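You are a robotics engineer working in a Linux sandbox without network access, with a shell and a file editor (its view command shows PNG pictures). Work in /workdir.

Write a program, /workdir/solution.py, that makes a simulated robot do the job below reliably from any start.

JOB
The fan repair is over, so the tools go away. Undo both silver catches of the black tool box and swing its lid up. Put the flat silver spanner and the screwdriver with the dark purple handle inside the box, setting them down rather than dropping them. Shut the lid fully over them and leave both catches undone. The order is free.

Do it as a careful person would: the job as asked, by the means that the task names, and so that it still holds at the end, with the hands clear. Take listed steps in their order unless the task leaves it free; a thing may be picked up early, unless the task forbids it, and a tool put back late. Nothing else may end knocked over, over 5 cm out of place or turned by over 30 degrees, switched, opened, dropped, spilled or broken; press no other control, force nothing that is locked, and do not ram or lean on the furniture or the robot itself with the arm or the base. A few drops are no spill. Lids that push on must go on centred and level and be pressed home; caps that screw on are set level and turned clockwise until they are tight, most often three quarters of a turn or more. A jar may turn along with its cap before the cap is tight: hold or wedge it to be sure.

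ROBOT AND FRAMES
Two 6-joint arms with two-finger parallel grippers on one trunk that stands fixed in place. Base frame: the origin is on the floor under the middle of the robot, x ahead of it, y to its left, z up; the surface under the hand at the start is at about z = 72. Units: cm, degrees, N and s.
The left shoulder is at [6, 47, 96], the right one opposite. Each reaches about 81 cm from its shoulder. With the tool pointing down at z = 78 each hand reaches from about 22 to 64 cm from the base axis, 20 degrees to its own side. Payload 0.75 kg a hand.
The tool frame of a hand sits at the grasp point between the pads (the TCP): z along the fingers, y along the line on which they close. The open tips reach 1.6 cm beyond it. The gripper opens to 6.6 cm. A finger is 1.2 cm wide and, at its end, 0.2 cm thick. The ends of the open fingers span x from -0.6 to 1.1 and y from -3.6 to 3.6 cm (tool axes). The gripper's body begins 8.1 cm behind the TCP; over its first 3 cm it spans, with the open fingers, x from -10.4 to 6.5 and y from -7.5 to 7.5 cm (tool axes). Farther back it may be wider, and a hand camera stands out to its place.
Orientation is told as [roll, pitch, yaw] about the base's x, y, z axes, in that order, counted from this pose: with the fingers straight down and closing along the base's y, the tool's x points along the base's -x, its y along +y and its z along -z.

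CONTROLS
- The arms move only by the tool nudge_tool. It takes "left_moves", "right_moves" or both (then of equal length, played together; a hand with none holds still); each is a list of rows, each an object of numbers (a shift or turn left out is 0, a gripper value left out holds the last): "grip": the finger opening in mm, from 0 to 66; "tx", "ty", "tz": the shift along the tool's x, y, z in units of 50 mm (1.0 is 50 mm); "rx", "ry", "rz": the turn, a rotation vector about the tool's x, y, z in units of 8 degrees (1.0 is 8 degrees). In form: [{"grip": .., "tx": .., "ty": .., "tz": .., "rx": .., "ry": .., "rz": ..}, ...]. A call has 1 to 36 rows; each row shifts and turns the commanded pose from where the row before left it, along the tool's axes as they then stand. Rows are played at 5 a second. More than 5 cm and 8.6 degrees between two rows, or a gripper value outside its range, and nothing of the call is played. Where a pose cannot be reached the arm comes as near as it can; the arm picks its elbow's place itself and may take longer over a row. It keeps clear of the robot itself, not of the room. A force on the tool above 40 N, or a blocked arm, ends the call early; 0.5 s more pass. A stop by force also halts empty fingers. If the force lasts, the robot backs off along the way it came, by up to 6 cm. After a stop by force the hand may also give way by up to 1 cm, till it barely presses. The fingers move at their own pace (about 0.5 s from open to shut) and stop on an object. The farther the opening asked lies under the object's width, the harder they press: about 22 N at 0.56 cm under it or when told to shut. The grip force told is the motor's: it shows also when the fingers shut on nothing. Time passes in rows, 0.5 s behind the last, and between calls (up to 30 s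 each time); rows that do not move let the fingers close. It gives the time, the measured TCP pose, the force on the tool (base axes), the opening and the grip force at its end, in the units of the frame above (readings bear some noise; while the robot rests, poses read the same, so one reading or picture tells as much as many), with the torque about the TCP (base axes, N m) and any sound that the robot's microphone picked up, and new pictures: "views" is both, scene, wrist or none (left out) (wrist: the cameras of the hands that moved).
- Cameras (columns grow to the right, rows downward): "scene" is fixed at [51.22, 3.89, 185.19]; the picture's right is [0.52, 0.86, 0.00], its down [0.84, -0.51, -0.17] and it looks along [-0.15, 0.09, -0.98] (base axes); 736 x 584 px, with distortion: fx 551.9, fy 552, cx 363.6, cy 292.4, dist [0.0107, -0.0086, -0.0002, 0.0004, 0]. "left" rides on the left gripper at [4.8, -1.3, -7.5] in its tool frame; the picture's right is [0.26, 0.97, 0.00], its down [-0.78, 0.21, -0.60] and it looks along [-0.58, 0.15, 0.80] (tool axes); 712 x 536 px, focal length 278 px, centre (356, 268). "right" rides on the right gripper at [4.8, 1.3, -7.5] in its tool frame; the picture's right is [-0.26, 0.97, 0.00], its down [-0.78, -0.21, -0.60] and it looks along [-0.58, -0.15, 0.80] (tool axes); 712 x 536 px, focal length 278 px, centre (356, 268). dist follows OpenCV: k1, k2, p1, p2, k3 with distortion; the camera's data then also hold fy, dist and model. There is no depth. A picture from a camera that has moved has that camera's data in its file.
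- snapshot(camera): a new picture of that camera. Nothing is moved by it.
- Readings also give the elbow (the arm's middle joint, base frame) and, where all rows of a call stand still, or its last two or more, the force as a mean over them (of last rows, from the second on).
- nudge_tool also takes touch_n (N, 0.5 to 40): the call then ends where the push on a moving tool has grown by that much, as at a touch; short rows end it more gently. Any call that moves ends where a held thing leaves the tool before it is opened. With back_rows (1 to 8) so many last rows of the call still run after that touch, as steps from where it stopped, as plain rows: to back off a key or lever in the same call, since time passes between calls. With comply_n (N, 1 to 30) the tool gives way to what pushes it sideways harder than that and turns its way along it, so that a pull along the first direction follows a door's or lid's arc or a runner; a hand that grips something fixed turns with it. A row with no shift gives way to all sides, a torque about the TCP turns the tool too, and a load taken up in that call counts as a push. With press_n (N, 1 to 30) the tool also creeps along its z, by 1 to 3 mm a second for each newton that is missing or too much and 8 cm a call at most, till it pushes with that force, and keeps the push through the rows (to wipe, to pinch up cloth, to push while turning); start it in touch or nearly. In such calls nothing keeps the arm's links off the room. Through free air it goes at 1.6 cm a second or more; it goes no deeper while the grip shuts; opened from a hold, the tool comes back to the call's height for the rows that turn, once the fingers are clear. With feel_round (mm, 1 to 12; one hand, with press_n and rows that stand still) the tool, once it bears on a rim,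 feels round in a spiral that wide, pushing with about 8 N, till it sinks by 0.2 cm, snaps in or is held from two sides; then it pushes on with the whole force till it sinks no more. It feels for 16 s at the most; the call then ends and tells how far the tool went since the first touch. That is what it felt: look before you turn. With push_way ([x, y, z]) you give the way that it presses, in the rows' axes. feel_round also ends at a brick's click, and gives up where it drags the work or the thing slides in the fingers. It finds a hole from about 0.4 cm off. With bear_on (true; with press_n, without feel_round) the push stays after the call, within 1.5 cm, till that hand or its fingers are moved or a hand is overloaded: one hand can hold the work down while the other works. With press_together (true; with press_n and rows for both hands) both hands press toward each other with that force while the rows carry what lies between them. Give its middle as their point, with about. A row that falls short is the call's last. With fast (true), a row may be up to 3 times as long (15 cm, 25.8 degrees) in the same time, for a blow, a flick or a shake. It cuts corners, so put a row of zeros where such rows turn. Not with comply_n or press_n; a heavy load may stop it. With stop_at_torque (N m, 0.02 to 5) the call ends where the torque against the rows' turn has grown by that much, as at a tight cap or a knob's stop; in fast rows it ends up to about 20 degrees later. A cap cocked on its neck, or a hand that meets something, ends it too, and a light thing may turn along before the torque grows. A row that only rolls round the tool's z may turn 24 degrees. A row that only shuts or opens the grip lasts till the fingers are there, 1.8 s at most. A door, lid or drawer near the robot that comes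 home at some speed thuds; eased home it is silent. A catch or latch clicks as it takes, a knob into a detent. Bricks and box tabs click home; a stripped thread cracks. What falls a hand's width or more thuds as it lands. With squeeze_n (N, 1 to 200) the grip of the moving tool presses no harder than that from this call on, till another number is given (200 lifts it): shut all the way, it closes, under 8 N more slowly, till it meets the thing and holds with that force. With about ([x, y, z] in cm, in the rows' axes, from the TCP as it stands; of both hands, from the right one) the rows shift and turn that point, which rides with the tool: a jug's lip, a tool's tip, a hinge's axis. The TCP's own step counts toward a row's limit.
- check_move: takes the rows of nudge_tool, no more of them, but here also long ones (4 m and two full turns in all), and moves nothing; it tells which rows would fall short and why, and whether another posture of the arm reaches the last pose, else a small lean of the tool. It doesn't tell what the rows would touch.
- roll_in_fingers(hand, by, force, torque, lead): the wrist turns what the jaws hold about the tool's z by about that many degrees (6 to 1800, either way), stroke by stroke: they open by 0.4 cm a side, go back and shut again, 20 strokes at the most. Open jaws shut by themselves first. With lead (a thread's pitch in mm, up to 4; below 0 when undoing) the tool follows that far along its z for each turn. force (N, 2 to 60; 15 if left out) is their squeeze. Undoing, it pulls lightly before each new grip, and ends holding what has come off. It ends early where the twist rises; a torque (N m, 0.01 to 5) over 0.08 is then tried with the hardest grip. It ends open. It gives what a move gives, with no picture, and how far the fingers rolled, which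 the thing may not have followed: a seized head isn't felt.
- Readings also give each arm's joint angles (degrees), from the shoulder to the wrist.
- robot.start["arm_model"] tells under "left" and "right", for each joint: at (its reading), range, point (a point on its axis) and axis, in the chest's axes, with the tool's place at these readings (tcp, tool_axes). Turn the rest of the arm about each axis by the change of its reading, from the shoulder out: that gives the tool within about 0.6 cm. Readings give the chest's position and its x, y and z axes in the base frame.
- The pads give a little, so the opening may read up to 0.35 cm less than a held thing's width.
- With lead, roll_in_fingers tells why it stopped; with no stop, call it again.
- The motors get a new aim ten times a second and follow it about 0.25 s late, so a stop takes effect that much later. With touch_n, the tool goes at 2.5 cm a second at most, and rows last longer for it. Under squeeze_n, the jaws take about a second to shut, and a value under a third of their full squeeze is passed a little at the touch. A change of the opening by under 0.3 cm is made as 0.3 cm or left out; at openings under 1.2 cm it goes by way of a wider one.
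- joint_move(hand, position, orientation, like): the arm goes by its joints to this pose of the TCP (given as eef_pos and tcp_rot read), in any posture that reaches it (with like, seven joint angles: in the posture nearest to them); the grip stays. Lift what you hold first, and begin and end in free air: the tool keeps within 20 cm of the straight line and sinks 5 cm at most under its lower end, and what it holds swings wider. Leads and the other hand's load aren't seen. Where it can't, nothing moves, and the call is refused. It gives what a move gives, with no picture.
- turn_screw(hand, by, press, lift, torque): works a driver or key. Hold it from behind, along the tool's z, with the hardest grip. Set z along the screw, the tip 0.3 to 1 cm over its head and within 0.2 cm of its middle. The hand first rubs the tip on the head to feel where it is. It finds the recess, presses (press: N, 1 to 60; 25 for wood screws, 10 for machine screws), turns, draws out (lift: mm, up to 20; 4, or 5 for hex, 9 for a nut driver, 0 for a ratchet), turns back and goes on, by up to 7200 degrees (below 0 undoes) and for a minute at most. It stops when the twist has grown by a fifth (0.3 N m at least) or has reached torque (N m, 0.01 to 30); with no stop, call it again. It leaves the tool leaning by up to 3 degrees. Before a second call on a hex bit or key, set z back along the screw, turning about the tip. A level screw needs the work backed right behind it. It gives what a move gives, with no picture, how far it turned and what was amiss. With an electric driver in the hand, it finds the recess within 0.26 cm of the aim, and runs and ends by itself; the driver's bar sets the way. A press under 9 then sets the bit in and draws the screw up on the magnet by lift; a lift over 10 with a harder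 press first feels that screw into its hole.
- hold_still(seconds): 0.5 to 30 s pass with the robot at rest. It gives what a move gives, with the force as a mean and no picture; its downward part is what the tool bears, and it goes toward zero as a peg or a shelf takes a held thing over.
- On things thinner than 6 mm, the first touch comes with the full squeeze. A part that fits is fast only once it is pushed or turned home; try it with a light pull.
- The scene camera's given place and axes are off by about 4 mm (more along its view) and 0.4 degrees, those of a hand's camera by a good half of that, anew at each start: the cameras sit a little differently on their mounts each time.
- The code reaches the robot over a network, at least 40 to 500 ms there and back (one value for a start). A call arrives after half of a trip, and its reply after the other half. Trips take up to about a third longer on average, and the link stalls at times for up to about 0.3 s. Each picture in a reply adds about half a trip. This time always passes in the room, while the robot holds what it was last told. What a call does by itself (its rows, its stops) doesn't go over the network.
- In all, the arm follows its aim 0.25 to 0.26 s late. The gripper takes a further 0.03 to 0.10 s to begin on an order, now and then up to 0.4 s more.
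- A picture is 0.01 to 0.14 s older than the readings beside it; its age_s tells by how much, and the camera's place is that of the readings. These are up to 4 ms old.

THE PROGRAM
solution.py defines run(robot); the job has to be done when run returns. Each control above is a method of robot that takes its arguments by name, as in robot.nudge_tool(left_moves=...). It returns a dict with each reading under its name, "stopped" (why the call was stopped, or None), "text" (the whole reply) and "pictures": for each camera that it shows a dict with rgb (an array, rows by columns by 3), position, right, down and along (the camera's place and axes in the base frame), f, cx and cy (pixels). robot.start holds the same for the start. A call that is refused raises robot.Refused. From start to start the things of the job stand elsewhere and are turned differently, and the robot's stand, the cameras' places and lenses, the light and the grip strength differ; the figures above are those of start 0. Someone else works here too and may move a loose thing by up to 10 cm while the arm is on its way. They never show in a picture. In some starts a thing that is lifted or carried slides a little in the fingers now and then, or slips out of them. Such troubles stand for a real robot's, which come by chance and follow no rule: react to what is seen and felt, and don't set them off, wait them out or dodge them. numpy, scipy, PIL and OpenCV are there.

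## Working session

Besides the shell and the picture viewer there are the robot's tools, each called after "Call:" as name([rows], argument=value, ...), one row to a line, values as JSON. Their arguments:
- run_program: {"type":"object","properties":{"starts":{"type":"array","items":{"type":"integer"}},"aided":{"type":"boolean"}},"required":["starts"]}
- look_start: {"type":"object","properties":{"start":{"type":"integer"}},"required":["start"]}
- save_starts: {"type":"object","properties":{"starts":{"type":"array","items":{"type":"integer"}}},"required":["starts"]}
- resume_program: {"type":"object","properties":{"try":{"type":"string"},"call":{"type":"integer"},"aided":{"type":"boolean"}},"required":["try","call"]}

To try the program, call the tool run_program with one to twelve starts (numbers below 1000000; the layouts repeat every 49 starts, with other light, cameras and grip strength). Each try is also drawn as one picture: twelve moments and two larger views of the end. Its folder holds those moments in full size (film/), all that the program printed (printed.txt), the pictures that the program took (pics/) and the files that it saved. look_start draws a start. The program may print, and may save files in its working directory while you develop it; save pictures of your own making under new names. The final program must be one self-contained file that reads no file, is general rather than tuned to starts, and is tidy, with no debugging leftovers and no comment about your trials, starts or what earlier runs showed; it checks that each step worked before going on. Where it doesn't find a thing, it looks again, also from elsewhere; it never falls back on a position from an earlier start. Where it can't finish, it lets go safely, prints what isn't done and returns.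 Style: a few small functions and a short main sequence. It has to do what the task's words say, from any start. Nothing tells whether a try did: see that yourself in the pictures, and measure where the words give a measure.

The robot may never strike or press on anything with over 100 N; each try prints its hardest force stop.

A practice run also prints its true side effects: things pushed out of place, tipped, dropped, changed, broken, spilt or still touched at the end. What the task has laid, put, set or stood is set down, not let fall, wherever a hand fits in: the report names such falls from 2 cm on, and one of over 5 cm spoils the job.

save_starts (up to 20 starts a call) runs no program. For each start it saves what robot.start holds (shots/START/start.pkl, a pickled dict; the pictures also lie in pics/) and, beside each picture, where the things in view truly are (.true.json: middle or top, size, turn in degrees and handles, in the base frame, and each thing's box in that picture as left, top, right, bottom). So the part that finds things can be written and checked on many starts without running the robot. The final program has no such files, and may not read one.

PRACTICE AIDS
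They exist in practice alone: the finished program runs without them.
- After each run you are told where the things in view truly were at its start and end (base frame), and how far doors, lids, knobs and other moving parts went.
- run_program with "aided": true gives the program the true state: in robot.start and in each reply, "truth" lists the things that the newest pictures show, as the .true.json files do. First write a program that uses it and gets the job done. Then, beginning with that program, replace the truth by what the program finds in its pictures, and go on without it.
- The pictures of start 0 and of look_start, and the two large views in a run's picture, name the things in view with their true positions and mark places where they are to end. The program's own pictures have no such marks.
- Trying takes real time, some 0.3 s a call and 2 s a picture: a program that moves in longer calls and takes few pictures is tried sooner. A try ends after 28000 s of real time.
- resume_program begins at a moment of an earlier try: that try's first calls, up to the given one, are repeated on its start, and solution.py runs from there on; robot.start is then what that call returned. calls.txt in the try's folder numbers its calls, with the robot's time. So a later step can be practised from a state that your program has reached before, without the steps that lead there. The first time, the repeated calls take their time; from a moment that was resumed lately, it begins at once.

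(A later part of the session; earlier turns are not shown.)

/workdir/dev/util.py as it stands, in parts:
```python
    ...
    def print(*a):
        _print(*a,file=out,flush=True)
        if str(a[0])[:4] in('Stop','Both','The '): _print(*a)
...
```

Call:
run_program(starts=[367,373,482260,287888,316494,205638,195974,693182,463553,632414,691743,83089])

```text
start 367: the program ran to its end; ended at 747 s after 193 calls; force stops 0; side effects: none; picture: runs/061_start367/film.png
truly, at the start (base frame, cm): left tool box catch middle [56.0, -15.8, 84.3], turned to 0.0 degrees (shut 0.0, open 100.0); right tool box catch middle [56.0, 6.6, 84.3], turned to 0.0 degrees (shut 0.0, open 100.0); tool box lid middle [44.8, -4.5, 88.7], turned to -0.0 degrees (shut 0.0, open 105.0); spanner middle [36.5, 30.4, 72.4], turned -79.0 degrees; tool box middle [44.7, -4.5, 78.1], turned 90.0 degrees; cross-head screwdriver middle [21.6, -7.4, 73.5], turned -93.0 degrees
truly, at the end (base frame, cm): left tool box catch middle [57.5, -17.0, 81.4], turned to 100.0 degrees (shut 0.0, open 100.0); right tool box catch middle [59.4, 5.3, 81.4], turned to 100.0 degrees (shut 0.0, open 100.0); tool box lid middle [46.1, -4.8, 88.7], turned to -0.0 degrees (shut 0.0, open 105.0); spanner middle [45.6, 4.0, 72.8], turned 85.0 degrees; tool box middle [46.0, -4.8, 78.1], turned 85.0 degrees; cross-head screwdriver middle [44.5, 0.6, 74.3], turned -109.0 degrees
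truly, parts that move: left tool box catch turns from 0 (shut) to 100 (open) degrees: 0 at the start, 0 to 100 on the way, 100 at the end; right tool box catch turns from 0 (shut) to 100 (open) degrees: 0 at the start, 0 to 100 on the way, 100 at the end; tool box lid turns from 0 (shut) to 105 (open) degrees: -0 at the start, -0 to 105 on the way, -0 at the end; rim ring clip turns from 0 (shut) to 80 (open) degrees: 80 at the start, 80 to 80 on the way, 80 at the end
Both tools are in the box, the lid is shut and the catches are undone.

start 373: the program ran to its end; ended at 423 s after 126 calls; force stops 0; side effects: none; picture: runs/061_start373/film.png
truly, at the start (base frame, cm): left tool box catch middle [44.6, 11.2, 84.3], turned to 0.0 degrees (shut 0.0, open 100.0); right tool box catch middle [44.6, -11.2, 84.3], turned to 0.0 degrees (shut 0.0, open 100.0); tool box lid middle [55.8, 0.0, 88.7], turned to -0.0 degrees (shut 0.0, open 105.0); spanner middle [46.7, 40.9, 72.4], turned 104.0 degrees; tool box middle [55.9, 0.0, 78.1], turned -90.0 degrees; cross-head screwdriver middle [36.0, 6.3, 73.5], turned 72.0 degrees
truly, at the end (base frame, cm): left tool box catch middle [43.2, 10.4, 81.4], turned to 100.0 degrees (shut 0.0, open 100.0); right tool box catch middle [43.4, -12.0, 81.4], turned to 100.0 degrees (shut 0.0, open 100.0); tool box lid middle [55.7, -0.7, 88.7], turned to -0.0 degrees (shut 0.0, open 105.0); spanner middle [56.1, 0.3, 72.8], turned -28.0 degrees; tool box middle [55.8, -0.7, 78.1], turned -89.0 degrees
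truly, parts that move: left tool box catch turns from 0 (shut) to 100 (open) degrees: 0 at the start, 0 to 100 on the way, 100 at the end; right tool box catch turns from 0 (shut) to 100 (open) degrees: 0 at the start, 0 to 100 on the way, 100 at the end; tool box lid turns from 0 (shut) to 105 (open) degrees: -0 at the start, -0 to 105 on the way, -0 at the end; right table drawer slides from 0 (shut) to 300 (open) mm: 0 at the start, 0 to 0 on the way, 0 at the end; rim ring clip turns from 0 (shut) to 80 (open) degrees: 80 at the start, 80 to 80 on the way, 80 at the end
Both tools are in the box, the lid is shut and the catches are undone.

start 482260: the program ran to its end; ended at 568 s after 148 calls; force stops 1, the hardest at 40 N; side effects: none; picture: runs/061_start482260/film.png
truly, at the start (base frame, cm): left tool box catch middle [34.6, 6.2, 84.3], turned to 0.0 degrees (shut 0.0, open 100.0); right tool box catch middle [34.6, -16.2, 84.3], turned to 0.0 degrees (shut 0.0, open 100.0); tool box lid middle [45.8, -5.0, 88.7], turned to -0.0 degrees (shut 0.0, open 105.0); spanner middle [29.5, 29.8, 72.4], turned 149.0 degrees; tool box middle [45.9, -5.0, 78.1], turned -90.0 degrees; cross-head screwdriver middle [31.7, 2.9, 73.5], turned -89.0 degrees
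truly, at the end (base frame, cm): left tool box catch middle [33.0, 5.8, 81.4], turned to 100.0 degrees (shut 0.0, open 100.0); right tool box catch middle [33.4, -16.6, 81.4], turned to 100.0 degrees (shut 0.0, open 100.0); tool box lid middle [45.6, -5.2, 88.7], turned to -0.0 degrees (shut 0.0, open 105.0); spanner middle [49.1, -6.6, 72.8], turned -120.0 degrees; tool box middle [45.7, -5.2, 78.1], turned -89.0 degrees
truly, parts that move: left tool box catch turns from 0 (shut) to 100 (open) degrees: 0 at the start, 0 to 100 on the way, 100 at the end; right tool box catch turns from 0 (shut) to 100 (open) degrees: 0 at the start, 0 to 100 on the way, 100 at the end; tool box lid turns from 0 (shut) to 105 (open) degrees: -0 at the start, -0 to 105 on the way, -0 at the end; rim ring clip turns from 0 (shut) to 80 (open) degrees: 80 at the start, 80 to 80 on the way, 80 at the end
Both tools are in the box, the lid is shut and the catches are undone.

start 287888: the program ran to its end; ended at 498 s after 152 calls; force stops 0; side effects: none; picture: runs/061_start287888/film.png
truly, at the start (base frame, cm): left tool box catch middle [39.6, 6.2, 84.3], turned to 0.0 degrees (shut 0.0, open 100.0); right tool box catch middle [39.6, -16.2, 84.3], turned to 0.0 degrees (shut 0.0, open 100.0); tool box lid middle [50.8, -5.0, 88.7], turned to -0.0 degrees (shut 0.0, open 105.0); spanner middle [37.6, 35.2, 72.4], turned -24.0 degrees; tool box middle [50.9, -5.0, 78.1], turned -90.0 degrees; cross-head screwdriver middle [32.1, 12.5, 73.5], turned -114.0 degrees
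truly, at the end (base frame, cm): left tool box catch middle [37.7, 4.8, 81.4], turned to 100.0 degrees (shut 0.0, open 100.0); right tool box catch middle [38.5, -17.6, 81.4], turned to 100.0 degrees (shut 0.0, open 100.0); tool box lid middle [50.6, -6.0, 88.7], turned to -0.0 degrees (shut 0.0, open 105.0); tool box middle [50.6, -6.0, 78.1], turned -88.0 degrees; cross-head screwdriver middle [53.6, -10.4, 74.4], turned -104.0 degrees
truly, parts that move: left tool box catch turns from 0 (shut) to 100 (open) degrees: 0 at the start, 0 to 100 on the way, 100 at the end; right tool box catch turns from 0 (shut) to 100 (open) degrees: 0 at the start, 0 to 100 on the way, 100 at the end; tool box lid turns from 0 (shut) to 105 (open) degrees: -0 at the start, -0 to 105 on the way, -0 at the end; rim ring clip turns from 0 (shut) to 80 (open) degrees: 80 at the start, 80 to 80 on the way, 80 at the end
Both tools are in the box, the lid is shut and the catches are undone.

start 316494: the program ran to its end; ended at 514 s after 134 calls; force stops 0; side effects: none; picture: runs/061_start316494/film.png
truly, at the start (base frame, cm): left tool box catch middle [34.6, 4.1, 84.3], turned to 0.0 degrees (shut 0.0, open 100.0); right tool box catch middle [34.0, -18.3, 84.3], turned to 0.0 degrees (shut 0.0, open 100.0); tool box lid middle [45.5, -7.4, 88.7], turned to -0.0 degrees (shut 0.0, open 105.0); spanner middle [30.4, 31.4, 72.4], turned -147.0 degrees; tool box middle [45.6, -7.4, 78.1], turned -92.0 degrees; cross-head screwdriver middle [25.9, 4.2, 73.5], turned 72.0 degrees
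truly, at the end (base frame, cm): left tool box catch middle [33.1, 3.9, 81.4], turned to 100.0 degrees (shut 0.0, open 100.0); right tool box catch middle [32.6, -18.5, 81.4], turned to 100.0 degrees (shut 0.0, open 100.0); tool box lid middle [45.3, -7.5, 88.7], turned to -0.0 degrees (shut 0.0, open 105.0); spanner middle [45.5, -6.2, 72.8], turned -31.0 degrees; tool box middle [45.4, -7.5, 78.1], turned -91.0 degrees; cross-head screwdriver middle [48.4, -12.4, 74.7], turned -106.0 degrees
truly, parts that move: left tool box catch turns from 0 (shut) to 100 (open) degrees: 0 at the start, 0 to 100 on the way, 100 at the end; right tool box catch turns from 0 (shut) to 100 (open) degrees: 0 at the start, 0 to 100 on the way, 100 at the end; tool box lid turns from 0 (shut) to 105 (open) degrees: -0 at the start, -0 to 105 on the way, -0 at the end; rim ring clip turns from 0 (shut) to 80 (open) degrees: 80 at the start, 80 to 80 on the way, 80 at the end
Both tools are in the box, the lid is shut and the catches are undone.

start 205638: the program ran to its end; ended at 451 s after 134 calls; force stops 0; side effects: none; picture: runs/061_start205638/film.png
truly, at the start (base frame, cm): left tool box catch middle [35.3, 9.8, 84.3], turned to 0.0 degrees (shut 0.0, open 100.0); right tool box catch middle [34.0, -12.5, 84.3], turned to 0.0 degrees (shut 0.0, open 100.0); tool box lid middle [45.8, -2.0, 88.7], turned to -0.0 degrees (shut 0.0, open 105.0); spanner middle [28.0, 30.0, 72.4], turned 134.0 degrees; tool box middle [45.9, -2.0, 78.1], turned -93.0 degrees; cross-head screwdriver middle [30.0, 11.1, 73.5], turned -90.0 degrees
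truly, at the end (base frame, cm): left tool box catch middle [32.8, 9.1, 81.4], turned to 100.0 degrees (shut 0.0, open 100.0); right tool box catch middle [32.3, -13.3, 81.4], turned to 100.0 degrees (shut 0.0, open 100.0); tool box lid middle [45.0, -2.3, 88.7], turned to -0.0 degrees (shut 0.0, open 105.0); spanner middle [49.0, -5.4, 72.8], turned -121.0 degrees; tool box middle [45.1, -2.3, 78.1], turned -91.0 degrees; cross-head screwdriver middle [47.0, -9.4, 74.2], turned -90.0 degrees
truly, parts that move: left tool box catch turns from 0 (shut) to 100 (open) degrees: 0 at the start, 0 to 100 on the way, 100 at the end; right tool box catch turns from 0 (shut) to 100 (open) degrees: 0 at the start, 0 to 100 on the way, 100 at the end; tool box lid turns from 0 (shut) to 105 (open) degrees: -0 at the start, -0 to 105 on the way, -0 at the end; right table drawer slides from 0 (shut) to 300 (open) mm: 0 at the start, 0 to 0 on the way, 0 at the end; rim ring clip turns from 0 (shut) to 80 (open) degrees: 80 at the start, 80 to 80 on the way, 80 at the end
Both tools are in the box, the lid is shut and the catches are undone.

start 195974: the program ran to its end; ended at 500 s after 133 calls; force stops 0; side effects: none; picture: runs/061_start195974/film.png
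truly, at the start (base frame, cm): left tool box catch middle [41.3, -1.9, 84.3], turned to 0.0 degrees (shut 0.0, open 100.0); right tool box catch middle [43.8, -24.1, 84.3], turned to 0.0 degrees (shut 0.0, open 100.0); tool box lid middle [53.7, -11.7, 88.7], turned to -0.0 degrees (shut 0.0, open 105.0); spanner middle [48.3, 21.0, 72.4], turned 146.0 degrees; tool box middle [53.8, -11.7, 78.1], turned -84.0 degrees; cross-head screwdriver middle [30.5, -16.3, 73.5], turned -104.0 degrees
truly, at the end (base frame, cm): left tool box catch middle [40.0, -2.3, 81.4], turned to 100.0 degrees (shut 0.0, open 100.0); right tool box catch middle [42.6, -24.6, 81.4], turned to 100.0 degrees (shut 0.0, open 100.0); tool box lid middle [53.6, -12.0, 88.7], turned to -0.0 degrees (shut 0.0, open 105.0); spanner middle [58.0, -13.6, 72.8], turned -97.0 degrees; tool box middle [53.7, -12.0, 78.1], turned -83.0 degrees
truly, parts that move: left tool box catch turns from 0 (shut) to 100 (open) degrees: 0 at the start, 0 to 100 on the way, 100 at the end; right tool box catch turns from 0 (shut) to 100 (open) degrees: 0 at the start, 0 to 100 on the way, 100 at the end; tool box lid turns from 0 (shut) to 105 (open) degrees: -0 at the start, -0 to 105 on the way, -0 at the end; right table drawer slides from 0 (shut) to 300 (open) mm: 0 at the start, 0 to 0 on the way, 0 at the end
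Both tools are in the box, the lid is shut and the catches are undone.

start 693182: the program ran to its end; ended at 538 s after 139 calls; force stops 0; side effects: none; picture: runs/061_start693182/film.png
truly, at the start (base frame, cm): left tool box catch middle [39.6, 11.2, 84.3], turned to 0.0 degrees (shut 0.0, open 100.0); right tool box catch middle [39.6, -11.2, 84.3], turned to 0.0 degrees (shut 0.0, open 100.0); tool box lid middle [50.8, 0.0, 88.7], turned to -0.0 degrees (shut 0.0, open 105.0); spanner middle [38.3, 32.8, 72.4], turned -18.0 degrees; tool box middle [50.9, 0.0, 78.1], turned -90.0 degrees; cross-head screwdriver middle [28.6, 16.5, 73.5], turned -42.0 degrees
truly, at the end (base frame, cm): left tool box catch middle [38.6, 12.3, 81.4], turned to 100.0 degrees (shut 0.0, open 100.0); right tool box catch middle [38.2, -10.1, 81.4], turned to 100.0 degrees (shut 0.0, open 100.0); tool box lid middle [50.9, 0.9, 88.7], turned to -0.0 degrees (shut 0.0, open 105.0); spanner middle [54.6, -2.1, 72.8], turned 59.0 degrees; tool box middle [50.9, 0.9, 78.1], turned -91.0 degrees; cross-head screwdriver middle [51.5, -5.3, 73.7], turned -100.0 degrees
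truly, parts that move: left tool box catch turns from 0 (shut) to 100 (open) degrees: 0 at the start, 0 to 100 on the way, 100 at the end; right tool box catch turns from 0 (shut) to 100 (open) degrees: 0 at the start, 0 to 100 on the way, 100 at the end; tool box lid turns from 0 (shut) to 105 (open) degrees: -0 at the start, -0 to 105 on the way, -0 at the end; right table drawer slides from 0 (shut) to 300 (open) mm: 0 at the start, 0 to 0 on the way, 0 at the end; rim ring clip turns from 0 (shut) to 80 (open) degrees: 80 at the start, 80 to 80 on the way, 80 at the end
Both tools are in the box, the lid is shut and the catches are undone.

start 463553: the program ran to its end; ended at 555 s after 161 calls; force stops 0; side effects: none; picture: runs/061_start463553/film.png
truly, at the start (base frame, cm): left tool box catch middle [39.6, 6.2, 84.3], turned to 0.0 degrees (shut 0.0, open 100.0); right tool box catch middle [39.6, -16.2, 84.3], turned to 0.0 degrees (shut 0.0, open 100.0); tool box lid middle [50.8, -5.0, 88.7], turned to -0.0 degrees (shut 0.0, open 105.0); spanner middle [37.6, 35.2, 72.4], turned -24.0 degrees; tool box middle [50.9, -5.0, 78.1], turned -90.0 degrees; cross-head screwdriver middle [32.1, 12.5, 73.5], turned -114.0 degrees
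truly, at the end (base frame, cm): left tool box catch middle [38.1, 5.0, 81.4], turned to 100.0 degrees (shut 0.0, open 100.0); right tool box catch middle [38.9, -17.4, 81.4], turned to 100.0 degrees (shut 0.0, open 100.0); tool box lid middle [50.9, -5.7, 88.7], turned to -0.0 degrees (shut 0.0, open 105.0); spanner middle [54.3, -7.6, 72.8], turned -117.0 degrees; tool box middle [51.0, -5.7, 78.1], turned -88.0 degrees; cross-head screwdriver middle [52.9, -11.7, 74.3], turned -104.0 degrees
truly, parts that move: left tool box catch turns from 0 (shut) to 100 (open) degrees: 0 at the start, 0 to 100 on the way, 100 at the end; right tool box catch turns from 0 (shut) to 100 (open) degrees: 0 at the start, 0 to 100 on the way, 100 at the end; tool box lid turns from 0 (shut) to 105 (open) degrees: -0 at the start, -0 to 105 on the way, -0 at the end; rim ring clip turns from 0 (shut) to 80 (open) degrees: 80 at the start, 80 to 80 on the way, 80 at the end
Both tools are in the box, the lid is shut and the catches are undone.

start 632414: the program ran to its end; ended at 735 s after 221 calls; force stops 0; side effects: none; picture: runs/061_start632414/film.png
truly, at the start (base frame, cm): left tool box catch middle [40.0, -42.2, 84.3], turned to 0.0 degrees (shut 0.0, open 100.0); right tool box catch middle [58.2, -29.1, 84.3], turned to 0.0 degrees (shut 0.0, open 100.0); tool box lid middle [42.6, -26.5, 88.7], turned to -0.0 degrees (shut 0.0, open 105.0); spanner middle [63.1, 18.9, 72.4], turned -83.0 degrees; tool box middle [42.6, -26.5, 78.1], turned 36.0 degrees; cross-head screwdriver middle [30.4, -5.6, 73.5], turned -146.0 degrees
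truly, at the end (base frame, cm): left tool box catch middle [40.5, -43.2, 81.4], turned to 100.0 degrees (shut 0.0, open 100.0); right tool box catch middle [58.6, -30.0, 81.4], turned to 100.0 degrees (shut 0.0, open 100.0); tool box lid middle [42.3, -26.6, 88.7], turned to -0.0 degrees (shut 0.0, open 105.0); spanner middle [40.7, -22.7, 72.8], turned 4.0 degrees; tool box middle [42.2, -26.5, 78.1], turned 36.0 degrees; cross-head screwdriver middle [46.4, -23.4, 73.7], turned 33.0 degrees
truly, parts that move: left tool box catch turns from 0 (shut) to 100 (open) degrees: 0 at the start, 0 to 100 on the way, 100 at the end; right tool box catch turns from 0 (shut) to 100 (open) degrees: 0 at the start, 0 to 100 on the way, 100 at the end; tool box lid turns from 0 (shut) to 105 (open) degrees: -0 at the start, -0 to 105 on the way, -0 at the end
Both tools are in the box, the lid is shut and the catches are undone.

start 691743: the program ran to its end; ended at 524 s after 155 calls; force stops 0; side effects: none; picture: runs/061_start691743/film.png
truly, at the start (base frame, cm): left tool box catch middle [40.5, -1.6, 84.3], turned to 0.0 degrees (shut 0.0, open 100.0); right tool box catch middle [39.3, -24.0, 84.3], turned to 0.0 degrees (shut 0.0, open 100.0); tool box lid middle [51.1, -13.4, 88.7], turned to -0.0 degrees (shut 0.0, open 105.0); spanner middle [32.4, 26.3, 72.4], turned -5.0 degrees; tool box middle [51.2, -13.4, 78.1], turned -93.0 degrees; cross-head screwdriver middle [30.8, -8.3, 73.5], turned -118.0 degrees
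truly, at the end (base frame, cm): left tool box catch middle [38.3, -1.9, 81.4], turned to 100.0 degrees (shut 0.0, open 100.0); right tool box catch middle [37.6, -24.3, 81.4], turned to 100.0 degrees (shut 0.0, open 100.0); tool box lid middle [50.4, -13.5, 88.7], turned to -0.0 degrees (shut 0.0, open 105.0); spanner middle [51.1, -12.3, 72.8], turned -31.0 degrees; tool box middle [50.5, -13.5, 78.1], turned -92.0 degrees; cross-head screwdriver middle [52.7, -20.6, 73.6], turned -90.0 degrees
truly, parts that move: left tool box catch turns from 0 (shut) to 100 (open) degrees: 0 at the start, 0 to 100 on the way, 100 at the end; right tool box catch turns from 0 (shut) to 100 (open) degrees: 0 at the start, 0 to 100 on the way, 100 at the end; tool box lid turns from 0 (shut) to 105 (open) degrees: -0 at the start, -0 to 105 on the way, -0 at the end; right table drawer slides from 0 (shut) to 300 (open) mm: 0 at the start, 0 to 0 on the way, 0 at the end
Both tools are in the box, the lid is shut and the catches are undone.

start 83089: the program ran to its end; ended at 490 s after 145 calls; force stops 0; side effects: none; picture: runs/061_start83089/film.png
truly, at the start (base frame, cm): left tool box catch middle [35.3, 9.8, 84.3], turned to 0.0 degrees (shut 0.0, open 100.0); right tool box catch middle [34.0, -12.5, 84.3], turned to 0.0 degrees (shut 0.0, open 100.0); tool box lid middle [45.8, -2.0, 88.7], turned to -0.0 degrees (shut 0.0, open 105.0); spanner middle [28.0, 30.0, 72.4], turned 134.0 degrees; tool box middle [45.9, -2.0, 78.1], turned -93.0 degrees; cross-head screwdriver middle [30.0, 11.1, 73.5], turned -90.0 degrees
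truly, at the end (base frame, cm): left tool box catch middle [33.0, 9.4, 81.4], turned to 100.0 degrees (shut 0.0, open 100.0); right tool box catch middle [32.3, -13.0, 81.4], turned to 100.0 degrees (shut 0.0, open 100.0); tool box lid middle [45.1, -2.2, 88.7], turned to -0.0 degrees (shut 0.0, open 105.0); spanner middle [48.6, -6.3, 72.8], turned 60.0 degrees; tool box middle [45.1, -2.2, 78.1], turned -92.0 degrees; cross-head screwdriver middle [45.9, -8.8, 73.7], turned -93.0 degrees
truly, parts that move: left tool box catch turns from 0 (shut) to 100 (open) degrees: 0 at the start, 0 to 100 on the way, 100 at the end; right tool box catch turns from 0 (shut) to 100 (open) degrees: 0 at the start, 0 to 100 on the way, 100 at the end; tool box lid turns from 0 (shut) to 105 (open) degrees: -0 at the start, -0 to 105 on the way, -0 at the end; right table drawer slides from 0 (shut) to 300 (open) mm: 0 at the start, 0 to 0 on the way, 0 at the end
Both tools are in the box, the lid is shut and the catches are undone.
```

```bash
cd /workdir; cat > chk.py <<'EOF'
import sys,glob,os,cv2,numpy as np
ims=[]
for run in sys.argv[1:]:
    fs=sorted(glob.glob(f'runs/{run}/pics/*.png'),key=lambda f:int(os.path.basename(f).split('_')[0]))
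    hand=[f for f in fs if 'scene' not in f][-1]; after=fs[fs.index(hand)+1]
    col=[]
    for f in (hand,after,fs[-1]):
        im=cv2.imread(f); im=(255*(im/255)**.8).astype(np.uint8); im=cv2.resize(im,(450,350)); cv2.putText(im,run[9:]+' '+os.path.basename(f)[:-4],(4,16),0,.5,(0,255,255),2); col.append(im)
    ims.append(np.vstack(col))
cv2.imwrite('v/m.png',np.hstack(ims))
EOF
python chk.py 061_start373 061_start482260 061_start287888 061_start195974; grep -v "nudge_tool$\|snapshot$" runs/061_start482260/calls.txt | head
```

```text
(no output)
```

View /workdir/v/m.png

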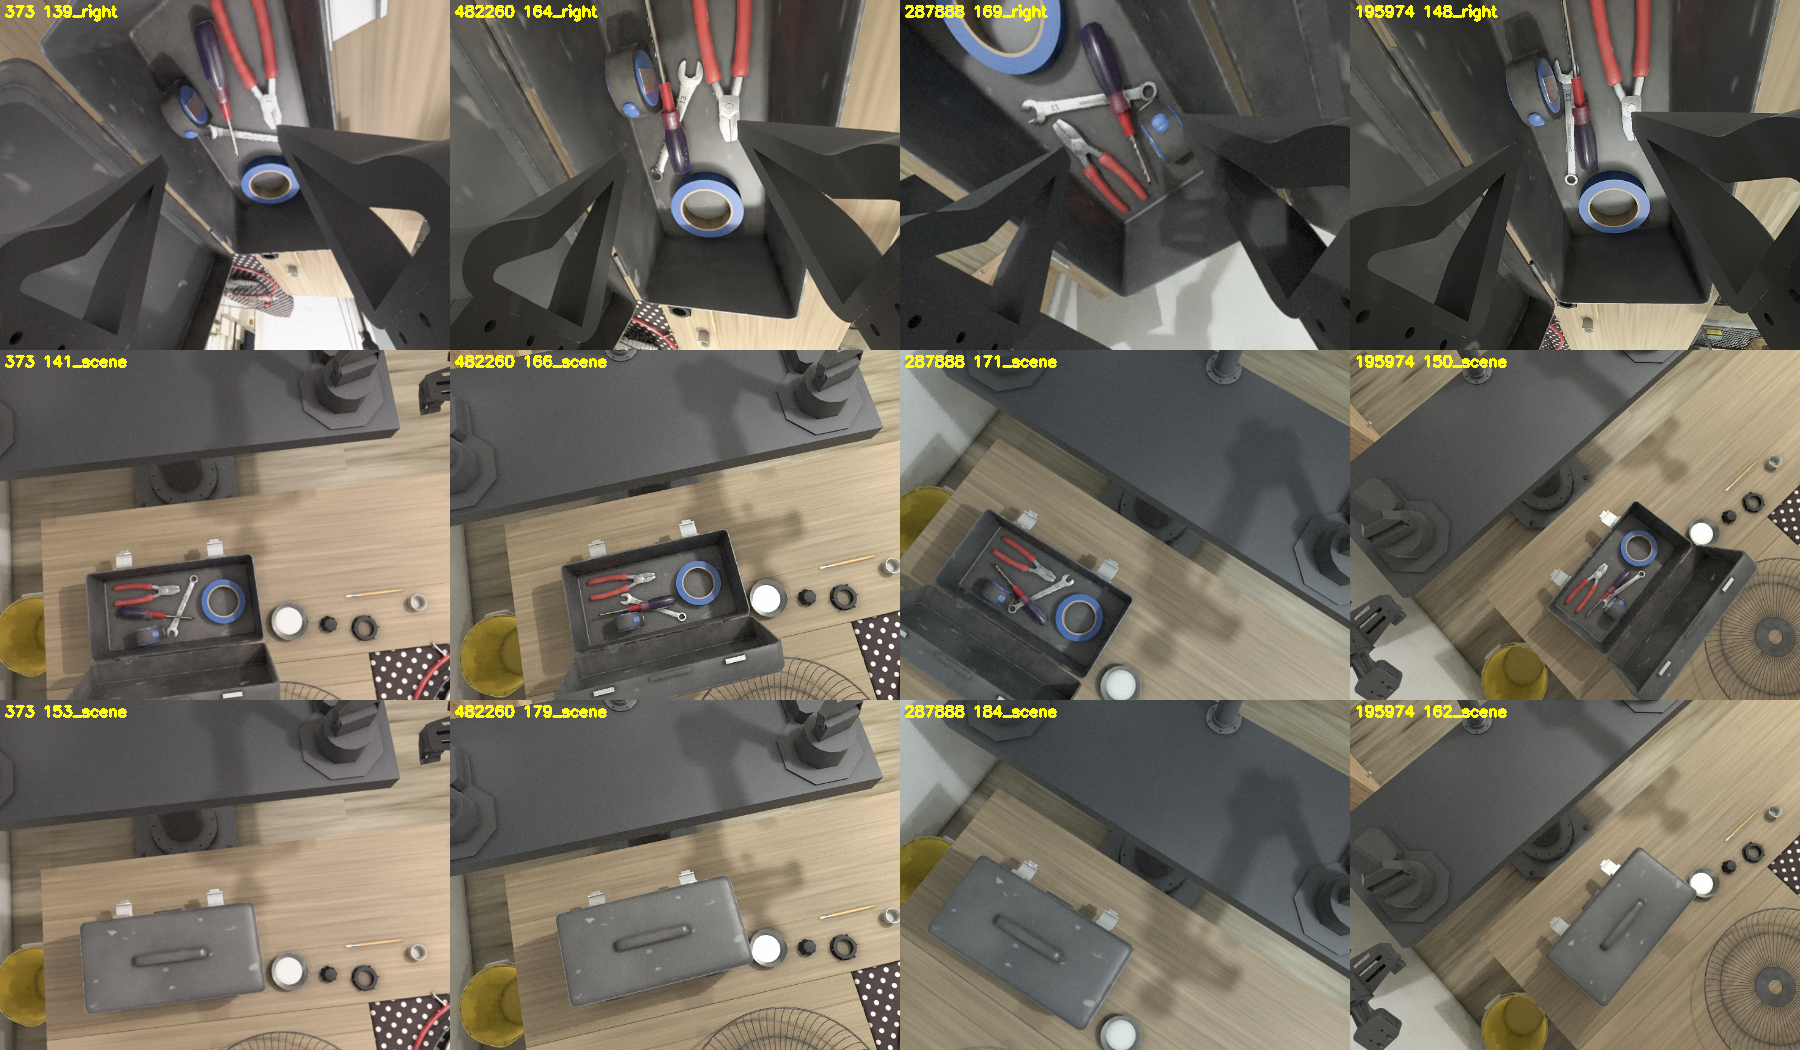

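```bash
cd /workdir; cp solution.py old/solution_061.py; cp -r src src_061; python -c "
import random; r=random.SystemRandom(); L=[l for l in range(49) if l not in (24,30,2,13,3,34,23,28,20,10)]; r.shuffle(L); s=[49*r.randrange(10,20000)+l for l in L]
for i in range(0,39,12): print(s[i:i+12],L[i:i+12])"
```

```text
[382755, 208339, 877028, 349897, 185748, 483735, 67691, 539035, 157647, 911492, 510621, 30958] [16, 40, 26, 37, 38, 7, 22, 35, 14, 43, 41, 39]
[74676, 534034, 76782, 18765, 428555, 181847, 192606, 892223, 20405, 270198, 631801, 71363] [0, 32, 48, 47, 1, 8, 36, 31, 21, 12, 44, 19]
[223485, 84335, 172435, 75870, 873581, 701411, 255895, 958892, 495668, 220921, 774499, 244552] [45, 6, 4, 18, 9, 25, 17, 11, 33, 29, 5, 42]
[619749, 389173, 74213] [46, 15, 27]
```

Call:
run_program(starts=[382755,208339,877028,349897,185748,483735,67691,539035,157647,911492,510621,30958])

```text
start 382755: the program ran to its end; ended at 652 s after 190 calls; force stops 0; side effects: none; picture: runs/062_start382755/film.png
truly, at the start (base frame, cm): left tool box catch middle [60.7, -10.9, 84.3], turned to 0.0 degrees (shut 0.0, open 100.0); right tool box catch middle [56.5, 11.1, 84.3], turned to 0.0 degrees (shut 0.0, open 100.0); tool box lid middle [47.6, -2.0, 88.7], turned to -0.0 degrees (shut 0.0, open 105.0); spanner middle [28.7, 36.6, 72.4], turned -128.0 degrees; tool box middle [47.5, -2.0, 78.1], turned 101.0 degrees; cross-head screwdriver middle [28.1, 12.4, 73.5], turned 84.0 degrees
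truly, at the end (base frame, cm): left tool box catch middle [61.7, -8.2, 81.4], turned to 100.0 degrees (shut 0.0, open 100.0); right tool box catch middle [55.1, 13.2, 81.4], turned to 100.0 degrees (shut 0.0, open 100.0); tool box lid middle [46.5, -1.1, 88.7], turned to -0.0 degrees (shut 0.0, open 105.0); spanner middle [46.7, -2.6, 72.8], turned -12.0 degrees; tool box middle [46.4, -1.2, 78.1], turned 107.0 degrees; cross-head screwdriver middle [42.2, 4.6, 73.6], turned 108.0 degrees
truly, parts that move: left tool box catch turns from 0 (shut) to 100 (open) degrees: 0 at the start, 0 to 100 on the way, 100 at the end; right tool box catch turns from 0 (shut) to 100 (open) degrees: 0 at the start, 0 to 100 on the way, 100 at the end; tool box lid turns from 0 (shut) to 105 (open) degrees: -0 at the start, -0 to 105 on the way, -0 at the end; right table drawer slides from 0 (shut) to 300 (open) mm: 0 at the start, 0 to 0 on the way, 0 at the end; rim ring clip turns from 0 (shut) to 80 (open) degrees: 80 at the start, 80 to 80 on the way, 80 at the end
Both tools are in the box, the lid is shut and the catches are undone.

start 208339: the program ran to its end; ended at 534 s after 155 calls; force stops 0; side effects: none; picture: runs/062_start208339/film.png
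truly, at the start (base frame, cm): left tool box catch middle [39.6, 1.2, 84.3], turned to 0.0 degrees (shut 0.0, open 100.0); right tool box catch middle [39.6, -21.2, 84.3], turned to 0.0 degrees (shut 0.0, open 100.0); tool box lid middle [50.8, -10.0, 88.7], turned to -0.0 degrees (shut 0.0, open 105.0); spanner middle [35.4, 32.5, 72.4], turned 152.0 degrees; tool box middle [50.9, -10.0, 78.1], turned -90.0 degrees; cross-head screwdriver middle [27.8, 4.9, 73.5], turned 96.0 degrees
truly, at the end (base frame, cm): left tool box catch middle [38.2, 0.2, 81.4], turned to 100.0 degrees (shut 0.0, open 100.0); right tool box catch middle [38.9, -22.2, 81.4], turned to 100.0 degrees (shut 0.0, open 100.0); tool box lid middle [51.0, -10.6, 88.7], turned to -0.0 degrees (shut 0.0, open 105.0); spanner middle [54.3, -12.4, 72.8], turned -117.0 degrees; tool box middle [51.1, -10.6, 78.1], turned -88.0 degrees; cross-head screwdriver middle [51.2, -15.3, 73.9], turned -102.0 degrees
truly, parts that move: left tool box catch turns from 0 (shut) to 100 (open) degrees: 0 at the start, 0 to 100 on the way, 100 at the end; right tool box catch turns from 0 (shut) to 100 (open) degrees: 0 at the start, 0 to 100 on the way, 100 at the end; tool box lid turns from 0 (shut) to 105 (open) degrees: -0 at the start, -0 to 105 on the way, -0 at the end; right table drawer slides from 0 (shut) to 300 (open) mm: 0 at the start, 0 to 0 on the way, 0 at the end; left table drawer slides from 0 (shut) to 300 (open) mm: 0 at the start, 0 to 0 on the way, 0 at the end; rim ring clip turns from 0 (shut) to 80 (open) degrees: 80 at the start, 80 to 80 on the way, 80 at the end
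Both tools are in the box, the lid is shut and the catches are undone.

start 877028: the program ran to its end; ended at 802 s after 228 calls; force stops 0; side effects: none; picture: runs/062_start877028/film.png
truly, at the start (base frame, cm): left tool box catch middle [59.1, -31.1, 84.3], turned to 0.0 degrees (shut 0.0, open 100.0); right tool box catch middle [60.7, -8.7, 84.3], turned to 0.0 degrees (shut 0.0, open 100.0); tool box lid middle [48.7, -19.1, 88.7], turned to -0.0 degrees (shut 0.0, open 105.0); spanner middle [41.3, 23.0, 72.4], turned -147.0 degrees; tool box middle [48.6, -19.1, 78.1], turned 86.0 degrees; cross-head screwdriver middle [26.7, -14.8, 73.5], turned 67.0 degrees
truly, at the end (base frame, cm): left tool box catch middle [59.4, -32.0, 81.4], turned to 100.0 degrees (shut 0.0, open 100.0); right tool box catch middle [62.8, -9.8, 81.4], turned to 100.0 degrees (shut 0.0, open 100.0); tool box lid middle [48.8, -19.0, 88.7], turned to -0.0 degrees (shut 0.0, open 105.0); spanner middle [43.3, -20.8, 74.2], turned 101.0 degrees; tool box middle [48.7, -19.0, 78.1], turned 81.0 degrees
truly, parts that move: left tool box catch turns from 0 (shut) to 100 (open) degrees: 0 at the start, 0 to 100 on the way, 100 at the end; right tool box catch turns from 0 (shut) to 100 (open) degrees: 0 at the start, 0 to 100 on the way, 100 at the end; tool box lid turns from 0 (shut) to 105 (open) degrees: -0 at the start, -0 to 105 on the way, -0 at the end; rim ring clip turns from 0 (shut) to 80 (open) degrees: 80 at the start, 80 to 80 on the way, 80 at the end
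Both tools are in the box, the lid is shut and the catches are undone.

start 349897: the program ran to its end; ended at 441 s after 108 calls; force stops 0; side effects: none; picture: runs/062_start349897/film.png
truly, at the start (base frame, cm): left tool box catch middle [39.6, 6.2, 84.3], turned to 0.0 degrees (shut 0.0, open 100.0); right tool box catch middle [39.6, -16.2, 84.3], turned to 0.0 degrees (shut 0.0, open 100.0); tool box lid middle [50.8, -5.0, 88.7], turned to -0.0 degrees (shut 0.0, open 105.0); spanner middle [28.4, 38.1, 72.4], turned -92.0 degrees; tool box middle [50.9, -5.0, 78.1], turned -90.0 degrees; cross-head screwdriver middle [32.3, -2.4, 73.5], turned -73.0 degrees
truly, at the end (base frame, cm): left tool box catch middle [37.9, 5.0, 81.4], turned to 100.0 degrees (shut 0.0, open 100.0); right tool box catch middle [38.6, -17.4, 81.4], turned to 100.0 degrees (shut 0.0, open 100.0); tool box lid middle [50.7, -5.8, 88.7], turned to -0.0 degrees (shut 0.0, open 105.0); spanner middle [50.8, -4.8, 72.8], turned 167.0 degrees; tool box middle [50.8, -5.8, 78.1], turned -88.0 degrees
truly, parts that move: left tool box catch turns from 0 (shut) to 100 (open) degrees: 0 at the start, 0 to 100 on the way, 100 at the end; right tool box catch turns from 0 (shut) to 100 (open) degrees: 0 at the start, 0 to 100 on the way, 100 at the end; tool box lid turns from 0 (shut) to 105 (open) degrees: -0 at the start, -0 to 105 on the way, -0 at the end
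Both tools are in the box, the lid is shut and the catches are undone.

start 185748: the program ran to its end; ended at 453 s after 131 calls; force stops 0; side effects: none; picture: runs/062_start185748/film.png
truly, at the start (base frame, cm): left tool box catch middle [35.5, 10.5, 84.3], turned to 0.0 degrees (shut 0.0, open 100.0); right tool box catch middle [34.9, -11.9, 84.3], turned to 0.0 degrees (shut 0.0, open 100.0); tool box lid middle [46.4, -1.0, 88.7], turned to -0.0 degrees (shut 0.0, open 105.0); spanner middle [42.0, 26.6, 72.4], turned -2.0 degrees; tool box middle [46.5, -1.0, 78.1], turned -92.0 degrees; cross-head screwdriver middle [27.1, -2.8, 73.5], turned -108.0 degrees
truly, at the end (base frame, cm): left tool box catch middle [34.0, 9.7, 81.4], turned to 100.0 degrees (shut 0.0, open 100.0); right tool box catch middle [34.1, -12.7, 81.4], turned to 100.0 degrees (shut 0.0, open 100.0); tool box lid middle [46.5, -1.5, 88.7], turned to -0.0 degrees (shut 0.0, open 105.0); spanner middle [50.2, -5.4, 72.8], turned -105.0 degrees; tool box middle [46.6, -1.5, 78.1], turned -90.0 degrees; cross-head screwdriver middle [48.0, -7.9, 73.7], turned -99.0 degrees
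truly, parts that move: left tool box catch turns from 0 (shut) to 100 (open) degrees: 0 at the start, 0 to 100 on the way, 100 at the end; right tool box catch turns from 0 (shut) to 100 (open) degrees: 0 at the start, 0 to 100 on the way, 100 at the end; tool box lid turns from 0 (shut) to 105 (open) degrees: -0 at the start, -0 to 105 on the way, -0 at the end; right table drawer slides from 0 (shut) to 300 (open) mm: 0 at the start, 0 to 0 on the way, 0 at the end; left table drawer slides from 0 (shut) to 300 (open) mm: 0 at the start, 0 to 0 on the way, 0 at the end; rim ring clip turns from 0 (shut) to 80 (open) degrees: 80 at the start, 80 to 80 on the way, 80 at the end
Both tools are in the box, the lid is shut and the catches are undone.

start 483735: the program ran to its end; ended at 546 s after 155 calls; force stops 0; side effects: none; picture: runs/062_start483735/film.png
truly, at the start (base frame, cm): left tool box catch middle [33.8, -6.2, 84.3], turned to 0.0 degrees (shut 0.0, open 100.0); right tool box catch middle [34.8, -28.5, 84.3], turned to 0.0 degrees (shut 0.0, open 100.0); tool box lid middle [45.5, -16.8, 88.7], turned to -0.0 degrees (shut 0.0, open 105.0); spanner middle [33.5, 31.8, 72.4], turned 29.0 degrees; tool box middle [45.6, -16.8, 78.1], turned -87.0 degrees; cross-head screwdriver middle [28.0, 11.4, 73.5], turned -163.0 degrees
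truly, at the end (base frame, cm): left tool box catch middle [32.1, -5.9, 81.4], turned to 100.0 degrees (shut 0.0, open 100.0); right tool box catch middle [32.7, -28.3, 81.4], turned to 100.0 degrees (shut 0.0, open 100.0); tool box lid middle [44.8, -16.8, 88.7], turned to -0.0 degrees (shut 0.0, open 105.0); spanner middle [48.6, -17.2, 72.8], turned -115.0 degrees; tool box middle [44.9, -16.8, 78.1], turned -88.0 degrees; cross-head screwdriver middle [47.3, -21.6, 74.3], turned -101.0 degrees
truly, parts that move: left tool box catch turns from 0 (shut) to 100 (open) degrees: 0 at the start, 0 to 100 on the way, 100 at the end; right tool box catch turns from 0 (shut) to 100 (open) degrees: 0 at the start, 0 to 100 on the way, 100 at the end; tool box lid turns from 0 (shut) to 105 (open) degrees: -0 at the start, -0 to 105 on the way, -0 at the end; rim ring clip turns from 0 (shut) to 80 (open) degrees: 80 at the start, 80 to 80 on the way, 80 at the end
Both tools are in the box, the lid is shut and the catches are undone.

start 67691: the program ran to its end; ended at 454 s after 138 calls; force stops 0; side effects: none; picture: runs/062_start67691/film.png
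truly, at the start (base frame, cm): left tool box catch middle [39.9, 5.0, 84.3], turned to 0.0 degrees (shut 0.0, open 100.0); right tool box catch middle [40.1, -17.4, 84.3], turned to 0.0 degrees (shut 0.0, open 100.0); tool box lid middle [51.2, -6.1, 88.7], turned to -0.0 degrees (shut 0.0, open 105.0); spanner middle [43.1, 27.4, 72.4], turned -132.0 degrees; tool box middle [51.3, -6.1, 78.1], turned -90.0 degrees; cross-head screwdriver middle [28.6, -3.5, 73.5], turned 117.0 degrees
truly, at the end (base frame, cm): left tool box catch middle [38.5, 4.1, 81.4], turned to 100.0 degrees (shut 0.0, open 100.0); right tool box catch middle [39.3, -18.3, 81.4], turned to 100.0 degrees (shut 0.0, open 100.0); tool box lid middle [51.3, -6.7, 88.7], turned to -0.0 degrees (shut 0.0, open 105.0); spanner middle [54.7, -6.6, 72.8], turned 62.0 degrees; tool box middle [51.4, -6.7, 78.1], turned -88.0 degrees; cross-head screwdriver middle [54.0, -10.8, 74.3], turned -103.0 degrees
truly, parts that move: left tool box catch turns from 0 (shut) to 100 (open) degrees: 0 at the start, 0 to 100 on the way, 100 at the end; right tool box catch turns from 0 (shut) to 100 (open) degrees: 0 at the start, 0 to 100 on the way, 100 at the end; tool box lid turns from 0 (shut) to 105 (open) degrees: -0 at the start, -0 to 105 on the way, -0 at the end; rim ring clip turns from 0 (shut) to 80 (open) degrees: 80 at the start, 80 to 80 on the way, 80 at the end
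Both tools are in the box, the lid is shut and the catches are undone.

start 539035: the program ran to its end; ended at 590 s after 166 calls; force stops 0; side effects: none; picture: runs/062_start539035/film.png
truly, at the start (base frame, cm): left tool box catch middle [40.7, -3.1, 84.3], turned to 0.0 degrees (shut 0.0, open 100.0); right tool box catch middle [40.5, -25.5, 84.3], turned to 0.0 degrees (shut 0.0, open 100.0); tool box lid middle [51.8, -14.4, 88.7], turned to -0.0 degrees (shut 0.0, open 105.0); spanner middle [33.4, 27.1, 72.4], turned 45.0 degrees; tool box middle [51.9, -14.4, 78.1], turned -91.0 degrees; cross-head screwdriver middle [36.9, -8.1, 73.5], turned -89.0 degrees
truly, at the end (base frame, cm): left tool box catch middle [39.5, -3.3, 81.4], turned to 100.0 degrees (shut 0.0, open 100.0); right tool box catch middle [39.6, -25.7, 81.4], turned to 100.0 degrees (shut 0.0, open 100.0); tool box lid middle [52.0, -14.4, 88.7], turned to -0.0 degrees (shut 0.0, open 105.0); spanner middle [56.0, -13.1, 72.8], turned -120.0 degrees; tool box middle [52.1, -14.4, 78.1], turned -90.0 degrees; cross-head screwdriver middle [52.7, -11.3, 74.7], turned 149.0 degrees
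truly, parts that move: left tool box catch turns from 0 (shut) to 100 (open) degrees: 0 at the start, 0 to 100 on the way, 100 at the end; right tool box catch turns from 0 (shut) to 100 (open) degrees: 0 at the start, 0 to 100 on the way, 100 at the end; tool box lid turns from 0 (shut) to 105 (open) degrees: -0 at the start, -0 to 105 on the way, -0 at the end; right table drawer slides from 0 (shut) to 300 (open) mm: 0 at the start, 0 to 0 on the way, 0 at the end; left table drawer slides from 0 (shut) to 300 (open) mm: 0 at the start, 0 to 0 on the way, 0 at the end
Both tools are in the box, the lid is shut and the catches are undone.

start 157647: the program ran to its end; ended at 454 s after 137 calls; force stops 0; side effects: spanner was dropped, not set down; picture: runs/062_start157647/film.png
truly, at the start (base frame, cm): left tool box catch middle [36.4, 6.9, 84.3], turned to 0.0 degrees (shut 0.0, open 100.0); right tool box catch middle [35.8, -15.5, 84.3], turned to 0.0 degrees (shut 0.0, open 100.0); tool box lid middle [47.3, -4.6, 88.7], turned to -0.0 degrees (shut 0.0, open 105.0); spanner middle [32.4, 37.3, 72.4], turned -89.0 degrees; tool box middle [47.4, -4.6, 78.1], turned -91.0 degrees; cross-head screwdriver middle [32.8, -0.7, 73.5], turned -94.0 degrees
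truly, at the end (base frame, cm): left tool box catch middle [34.4, 6.3, 81.4], turned to 100.0 degrees (shut 0.0, open 100.0); right tool box catch middle [34.5, -16.1, 81.4], turned to 100.0 degrees (shut 0.0, open 100.0); tool box lid middle [46.9, -4.8, 88.7], turned to -0.0 degrees (shut 0.0, open 105.0); spanner middle [46.6, 7.9, 75.1], turned -178.0 degrees; tool box middle [47.0, -4.8, 78.1], turned -90.0 degrees; cross-head screwdriver middle [49.9, -8.3, 73.7], turned -119.0 degrees
truly, parts that move: left tool box catch turns from 0 (shut) to 100 (open) degrees: 0 at the start, 0 to 100 on the way, 100 at the end; right tool box catch turns from 0 (shut) to 100 (open) degrees: 0 at the start, 0 to 100 on the way, 100 at the end; tool box lid turns from 0 (shut) to 105 (open) degrees: -0 at the start, -0 to 105 on the way, -0 at the end
Not done: the spanner slipped into the box and could not be laid down anew.
Both tools are in the box, the lid is shut and the catches are undone.

start 911492: the program ran to its end; ended at 496 s after 135 calls; force stops 0; side effects: none; picture: runs/062_start911492/film.png
truly, at the start (base frame, cm): left tool box catch middle [44.6, 11.2, 84.3], turned to 0.0 degrees (shut 0.0, open 100.0); right tool box catch middle [44.6, -11.2, 84.3], turned to 0.0 degrees (shut 0.0, open 100.0); tool box lid middle [55.8, 0.0, 88.7], turned to -0.0 degrees (shut 0.0, open 105.0); spanner middle [40.2, 35.8, 72.4], turned 158.0 degrees; tool box middle [55.9, 0.0, 78.1], turned -90.0 degrees; cross-head screwdriver middle [34.9, 9.4, 73.5], turned 140.0 degrees
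truly, at the end (base frame, cm): left tool box catch middle [42.6, 10.1, 81.4], turned to 100.0 degrees (shut 0.0, open 100.0); right tool box catch middle [42.7, -12.3, 81.4], turned to 100.0 degrees (shut 0.0, open 100.0); tool box lid middle [55.1, -1.0, 88.7], turned to -0.0 degrees (shut 0.0, open 105.0); spanner middle [55.3, -10.7, 72.8], turned 105.0 degrees; tool box middle [55.2, -1.0, 78.1], turned -90.0 degrees; cross-head screwdriver middle [56.1, -6.3, 73.7], turned 104.0 degrees
truly, parts that move: left tool box catch turns from 0 (shut) to 100 (open) degrees: 0 at the start, 0 to 100 on the way, 100 at the end; right tool box catch turns from 0 (shut) to 100 (open) degrees: 0 at the start, 0 to 100 on the way, 100 at the end; tool box lid turns from 0 (shut) to 105 (open) degrees: -0 at the start, -0 to 105 on the way, -0 at the end; right table drawer slides from 0 (shut) to 300 (open) mm: 0 at the start, 0 to 0 on the way, 0 at the end; rim ring clip turns from 0 (shut) to 80 (open) degrees: 80 at the start, 80 to 80 on the way, 80 at the end
Both tools are in the box, the lid is shut and the catches are undone.

start 510621: the program ran to its end; ended at 546 s after 167 calls; force stops 0; side effects: none; picture: runs/062_start510621/film.png
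truly, at the start (base frame, cm): left tool box catch middle [45.2, 4.8, 84.3], turned to 0.0 degrees (shut 0.0, open 100.0); right tool box catch middle [45.0, -17.6, 84.3], turned to 0.0 degrees (shut 0.0, open 100.0); tool box lid middle [56.3, -6.5, 88.7], turned to -0.0 degrees (shut 0.0, open 105.0); spanner middle [35.8, 33.4, 72.4], turned -29.0 degrees; tool box middle [56.4, -6.5, 78.1], turned -91.0 degrees; cross-head screwdriver middle [34.7, -3.4, 73.5], turned -93.0 degrees
truly, at the end (base frame, cm): left tool box catch middle [43.8, 4.1, 81.4], turned to 100.0 degrees (shut 0.0, open 100.0); right tool box catch middle [43.8, -18.3, 81.4], turned to 100.0 degrees (shut 0.0, open 100.0); tool box lid middle [56.2, -7.1, 88.7], turned to -0.0 degrees (shut 0.0, open 105.0); spanner middle [58.2, -8.5, 73.6], turned 47.0 degrees; tool box middle [56.3, -7.0, 78.1], turned -90.0 degrees; cross-head screwdriver middle [57.1, -14.1, 74.3], turned 103.0 degrees
truly, parts that move: left tool box catch turns from 0 (shut) to 100 (open) degrees: 0 at the start, 0 to 100 on the way, 100 at the end; right tool box catch turns from 0 (shut) to 100 (open) degrees: 0 at the start, 0 to 100 on the way, 100 at the end; tool box lid turns from 0 (shut) to 105 (open) degrees: -0 at the start, -0 to 105 on the way, -0 at the end; right table drawer slides from 0 (shut) to 300 (open) mm: 0 at the start, 0 to 0 on the way, 0 at the end; rim ring clip turns from 0 (shut) to 80 (open) degrees: 80 at the start, 80 to 80 on the way, 80 at the end
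Both tools are in the box, the lid is shut and the catches are undone.

start 30958: the program ran to its end; ended at 436 s after 122 calls; force stops 0; side effects: none; picture: runs/062_start30958/film.png
truly, at the start (base frame, cm): left tool box catch middle [44.6, 11.2, 84.3], turned to 0.0 degrees (shut 0.0, open 100.0); right tool box catch middle [44.6, -11.2, 84.3], turned to 0.0 degrees (shut 0.0, open 100.0); tool box lid middle [55.8, 0.0, 88.7], turned to -0.0 degrees (shut 0.0, open 105.0); spanner middle [37.2, 40.0, 72.4], turned 92.0 degrees; tool box middle [55.9, 0.0, 78.1], turned -90.0 degrees; cross-head screwdriver middle [36.2, 12.4, 73.5], turned 102.0 degrees
truly, at the end (base frame, cm): left tool box catch middle [43.1, 10.5, 81.4], turned to 100.0 degrees (shut 0.0, open 100.0); right tool box catch middle [43.2, -11.9, 81.4], turned to 100.0 degrees (shut 0.0, open 100.0); tool box lid middle [55.6, -0.6, 88.7], turned to -0.0 degrees (shut 0.0, open 105.0); spanner middle [55.6, 0.6, 72.8], turned -14.0 degrees; tool box middle [55.6, -0.6, 78.1], turned -90.0 degrees
truly, parts that move: left tool box catch turns from 0 (shut) to 100 (open) degrees: 0 at the start, 0 to 100 on the way, 100 at the end; right tool box catch turns from 0 (shut) to 100 (open) degrees: 0 at the start, 0 to 100 on the way, 100 at the end; tool box lid turns from 0 (shut) to 105 (open) degrees: -0 at the start, -0 to 105 on the way, -0 at the end; right table drawer slides from 0 (shut) to 300 (open) mm: 0 at the start, 0 to 0 on the way, 0 at the end; left table drawer slides from 0 (shut) to 300 (open) mm: 0 at the start, 0 to 0 on the way, 0 at the end; rim ring clip turns from 0 (shut) to 80 (open) degrees: 80 at the start, 80 to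 80 on the way, 80 at the end
Both tools are in the box, the lid is shut and the catches are undone.
```

```bash
cd /workdir; ls runs/062_start157647/pics/*.png | xargs -n1 basename | tr '\n' ' ' | cut -c500-; echo; sed -n 85,137p runs/062_start157647/calls.txt | tr '\n' ';'
```

```text
e.png 102_scene.png 103_scene.png 104_scene.png 105_scene.png 107_scene.png 115_scene.png 116_scene.png 117_left.png 129_left.png 131_scene.png 132_scene.png 133_left.png 152_left.png 154_scene.png 155_scene.png 157_scene.png 167_scene.png 168_scene.png 

85 280.4 s nudge_tool;86 287.9 s nudge_tool;87 294.6 s nudge_tool;88 301.3 s nudge_tool;89 301.3 s snapshot;90 301.7 s snapshot;91 315.3 s nudge_tool;92 317.1 s nudge_tool;93 319.6 s nudge_tool;94 321.8 s nudge_tool;95 322.9 s nudge_tool;96 324.1 s nudge_tool;97 327.3 s nudge_tool;98 331.9 s nudge_tool;99 336.2 s nudge_tool;100 337.6 s nudge_tool;101 339.7 s nudge_tool;102 345.9 s nudge_tool;103 345.9 s snapshot;104 352.3 s snapshot;105 367.8 s nudge_tool;106 369.4 s nudge_tool;107 372.0 s nudge_tool;108 373.2 s nudge_tool;109 374.3 s nudge_tool;110 375.5 s nudge_tool;111 377.7 s nudge_tool;112 379.0 s nudge_tool;113 380.2 s nudge_tool;114 381.3 s nudge_tool;115 384.5 s nudge_tool;116 389.7 s nudge_tool;117 392.3 s nudge_tool;118 393.5 s nudge_tool;119 395.6 s nudge_tool;120 397.6 s nudge_tool;121 400.8 s nudge_tool;122 403.0 s nudge_tool;123 410.1 s nudge_tool;124 410.2 s snapshot;125 410.6 s snapshot;126 417.7 s nudge_tool;127 417.8 s snapshot;128 419.2 s nudge_tool;129 420.3 s nudge_tool;130 427.7 s nudge_tool;131 435.1 s nudge_tool;132 442.4 s nudge_tool;133 445.0 s nudge_tool;134 452.5 s nudge_tool;135 453.8 s nudge_tool;136 453.9 s snapshot;137 454.1 s snapshot;
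```

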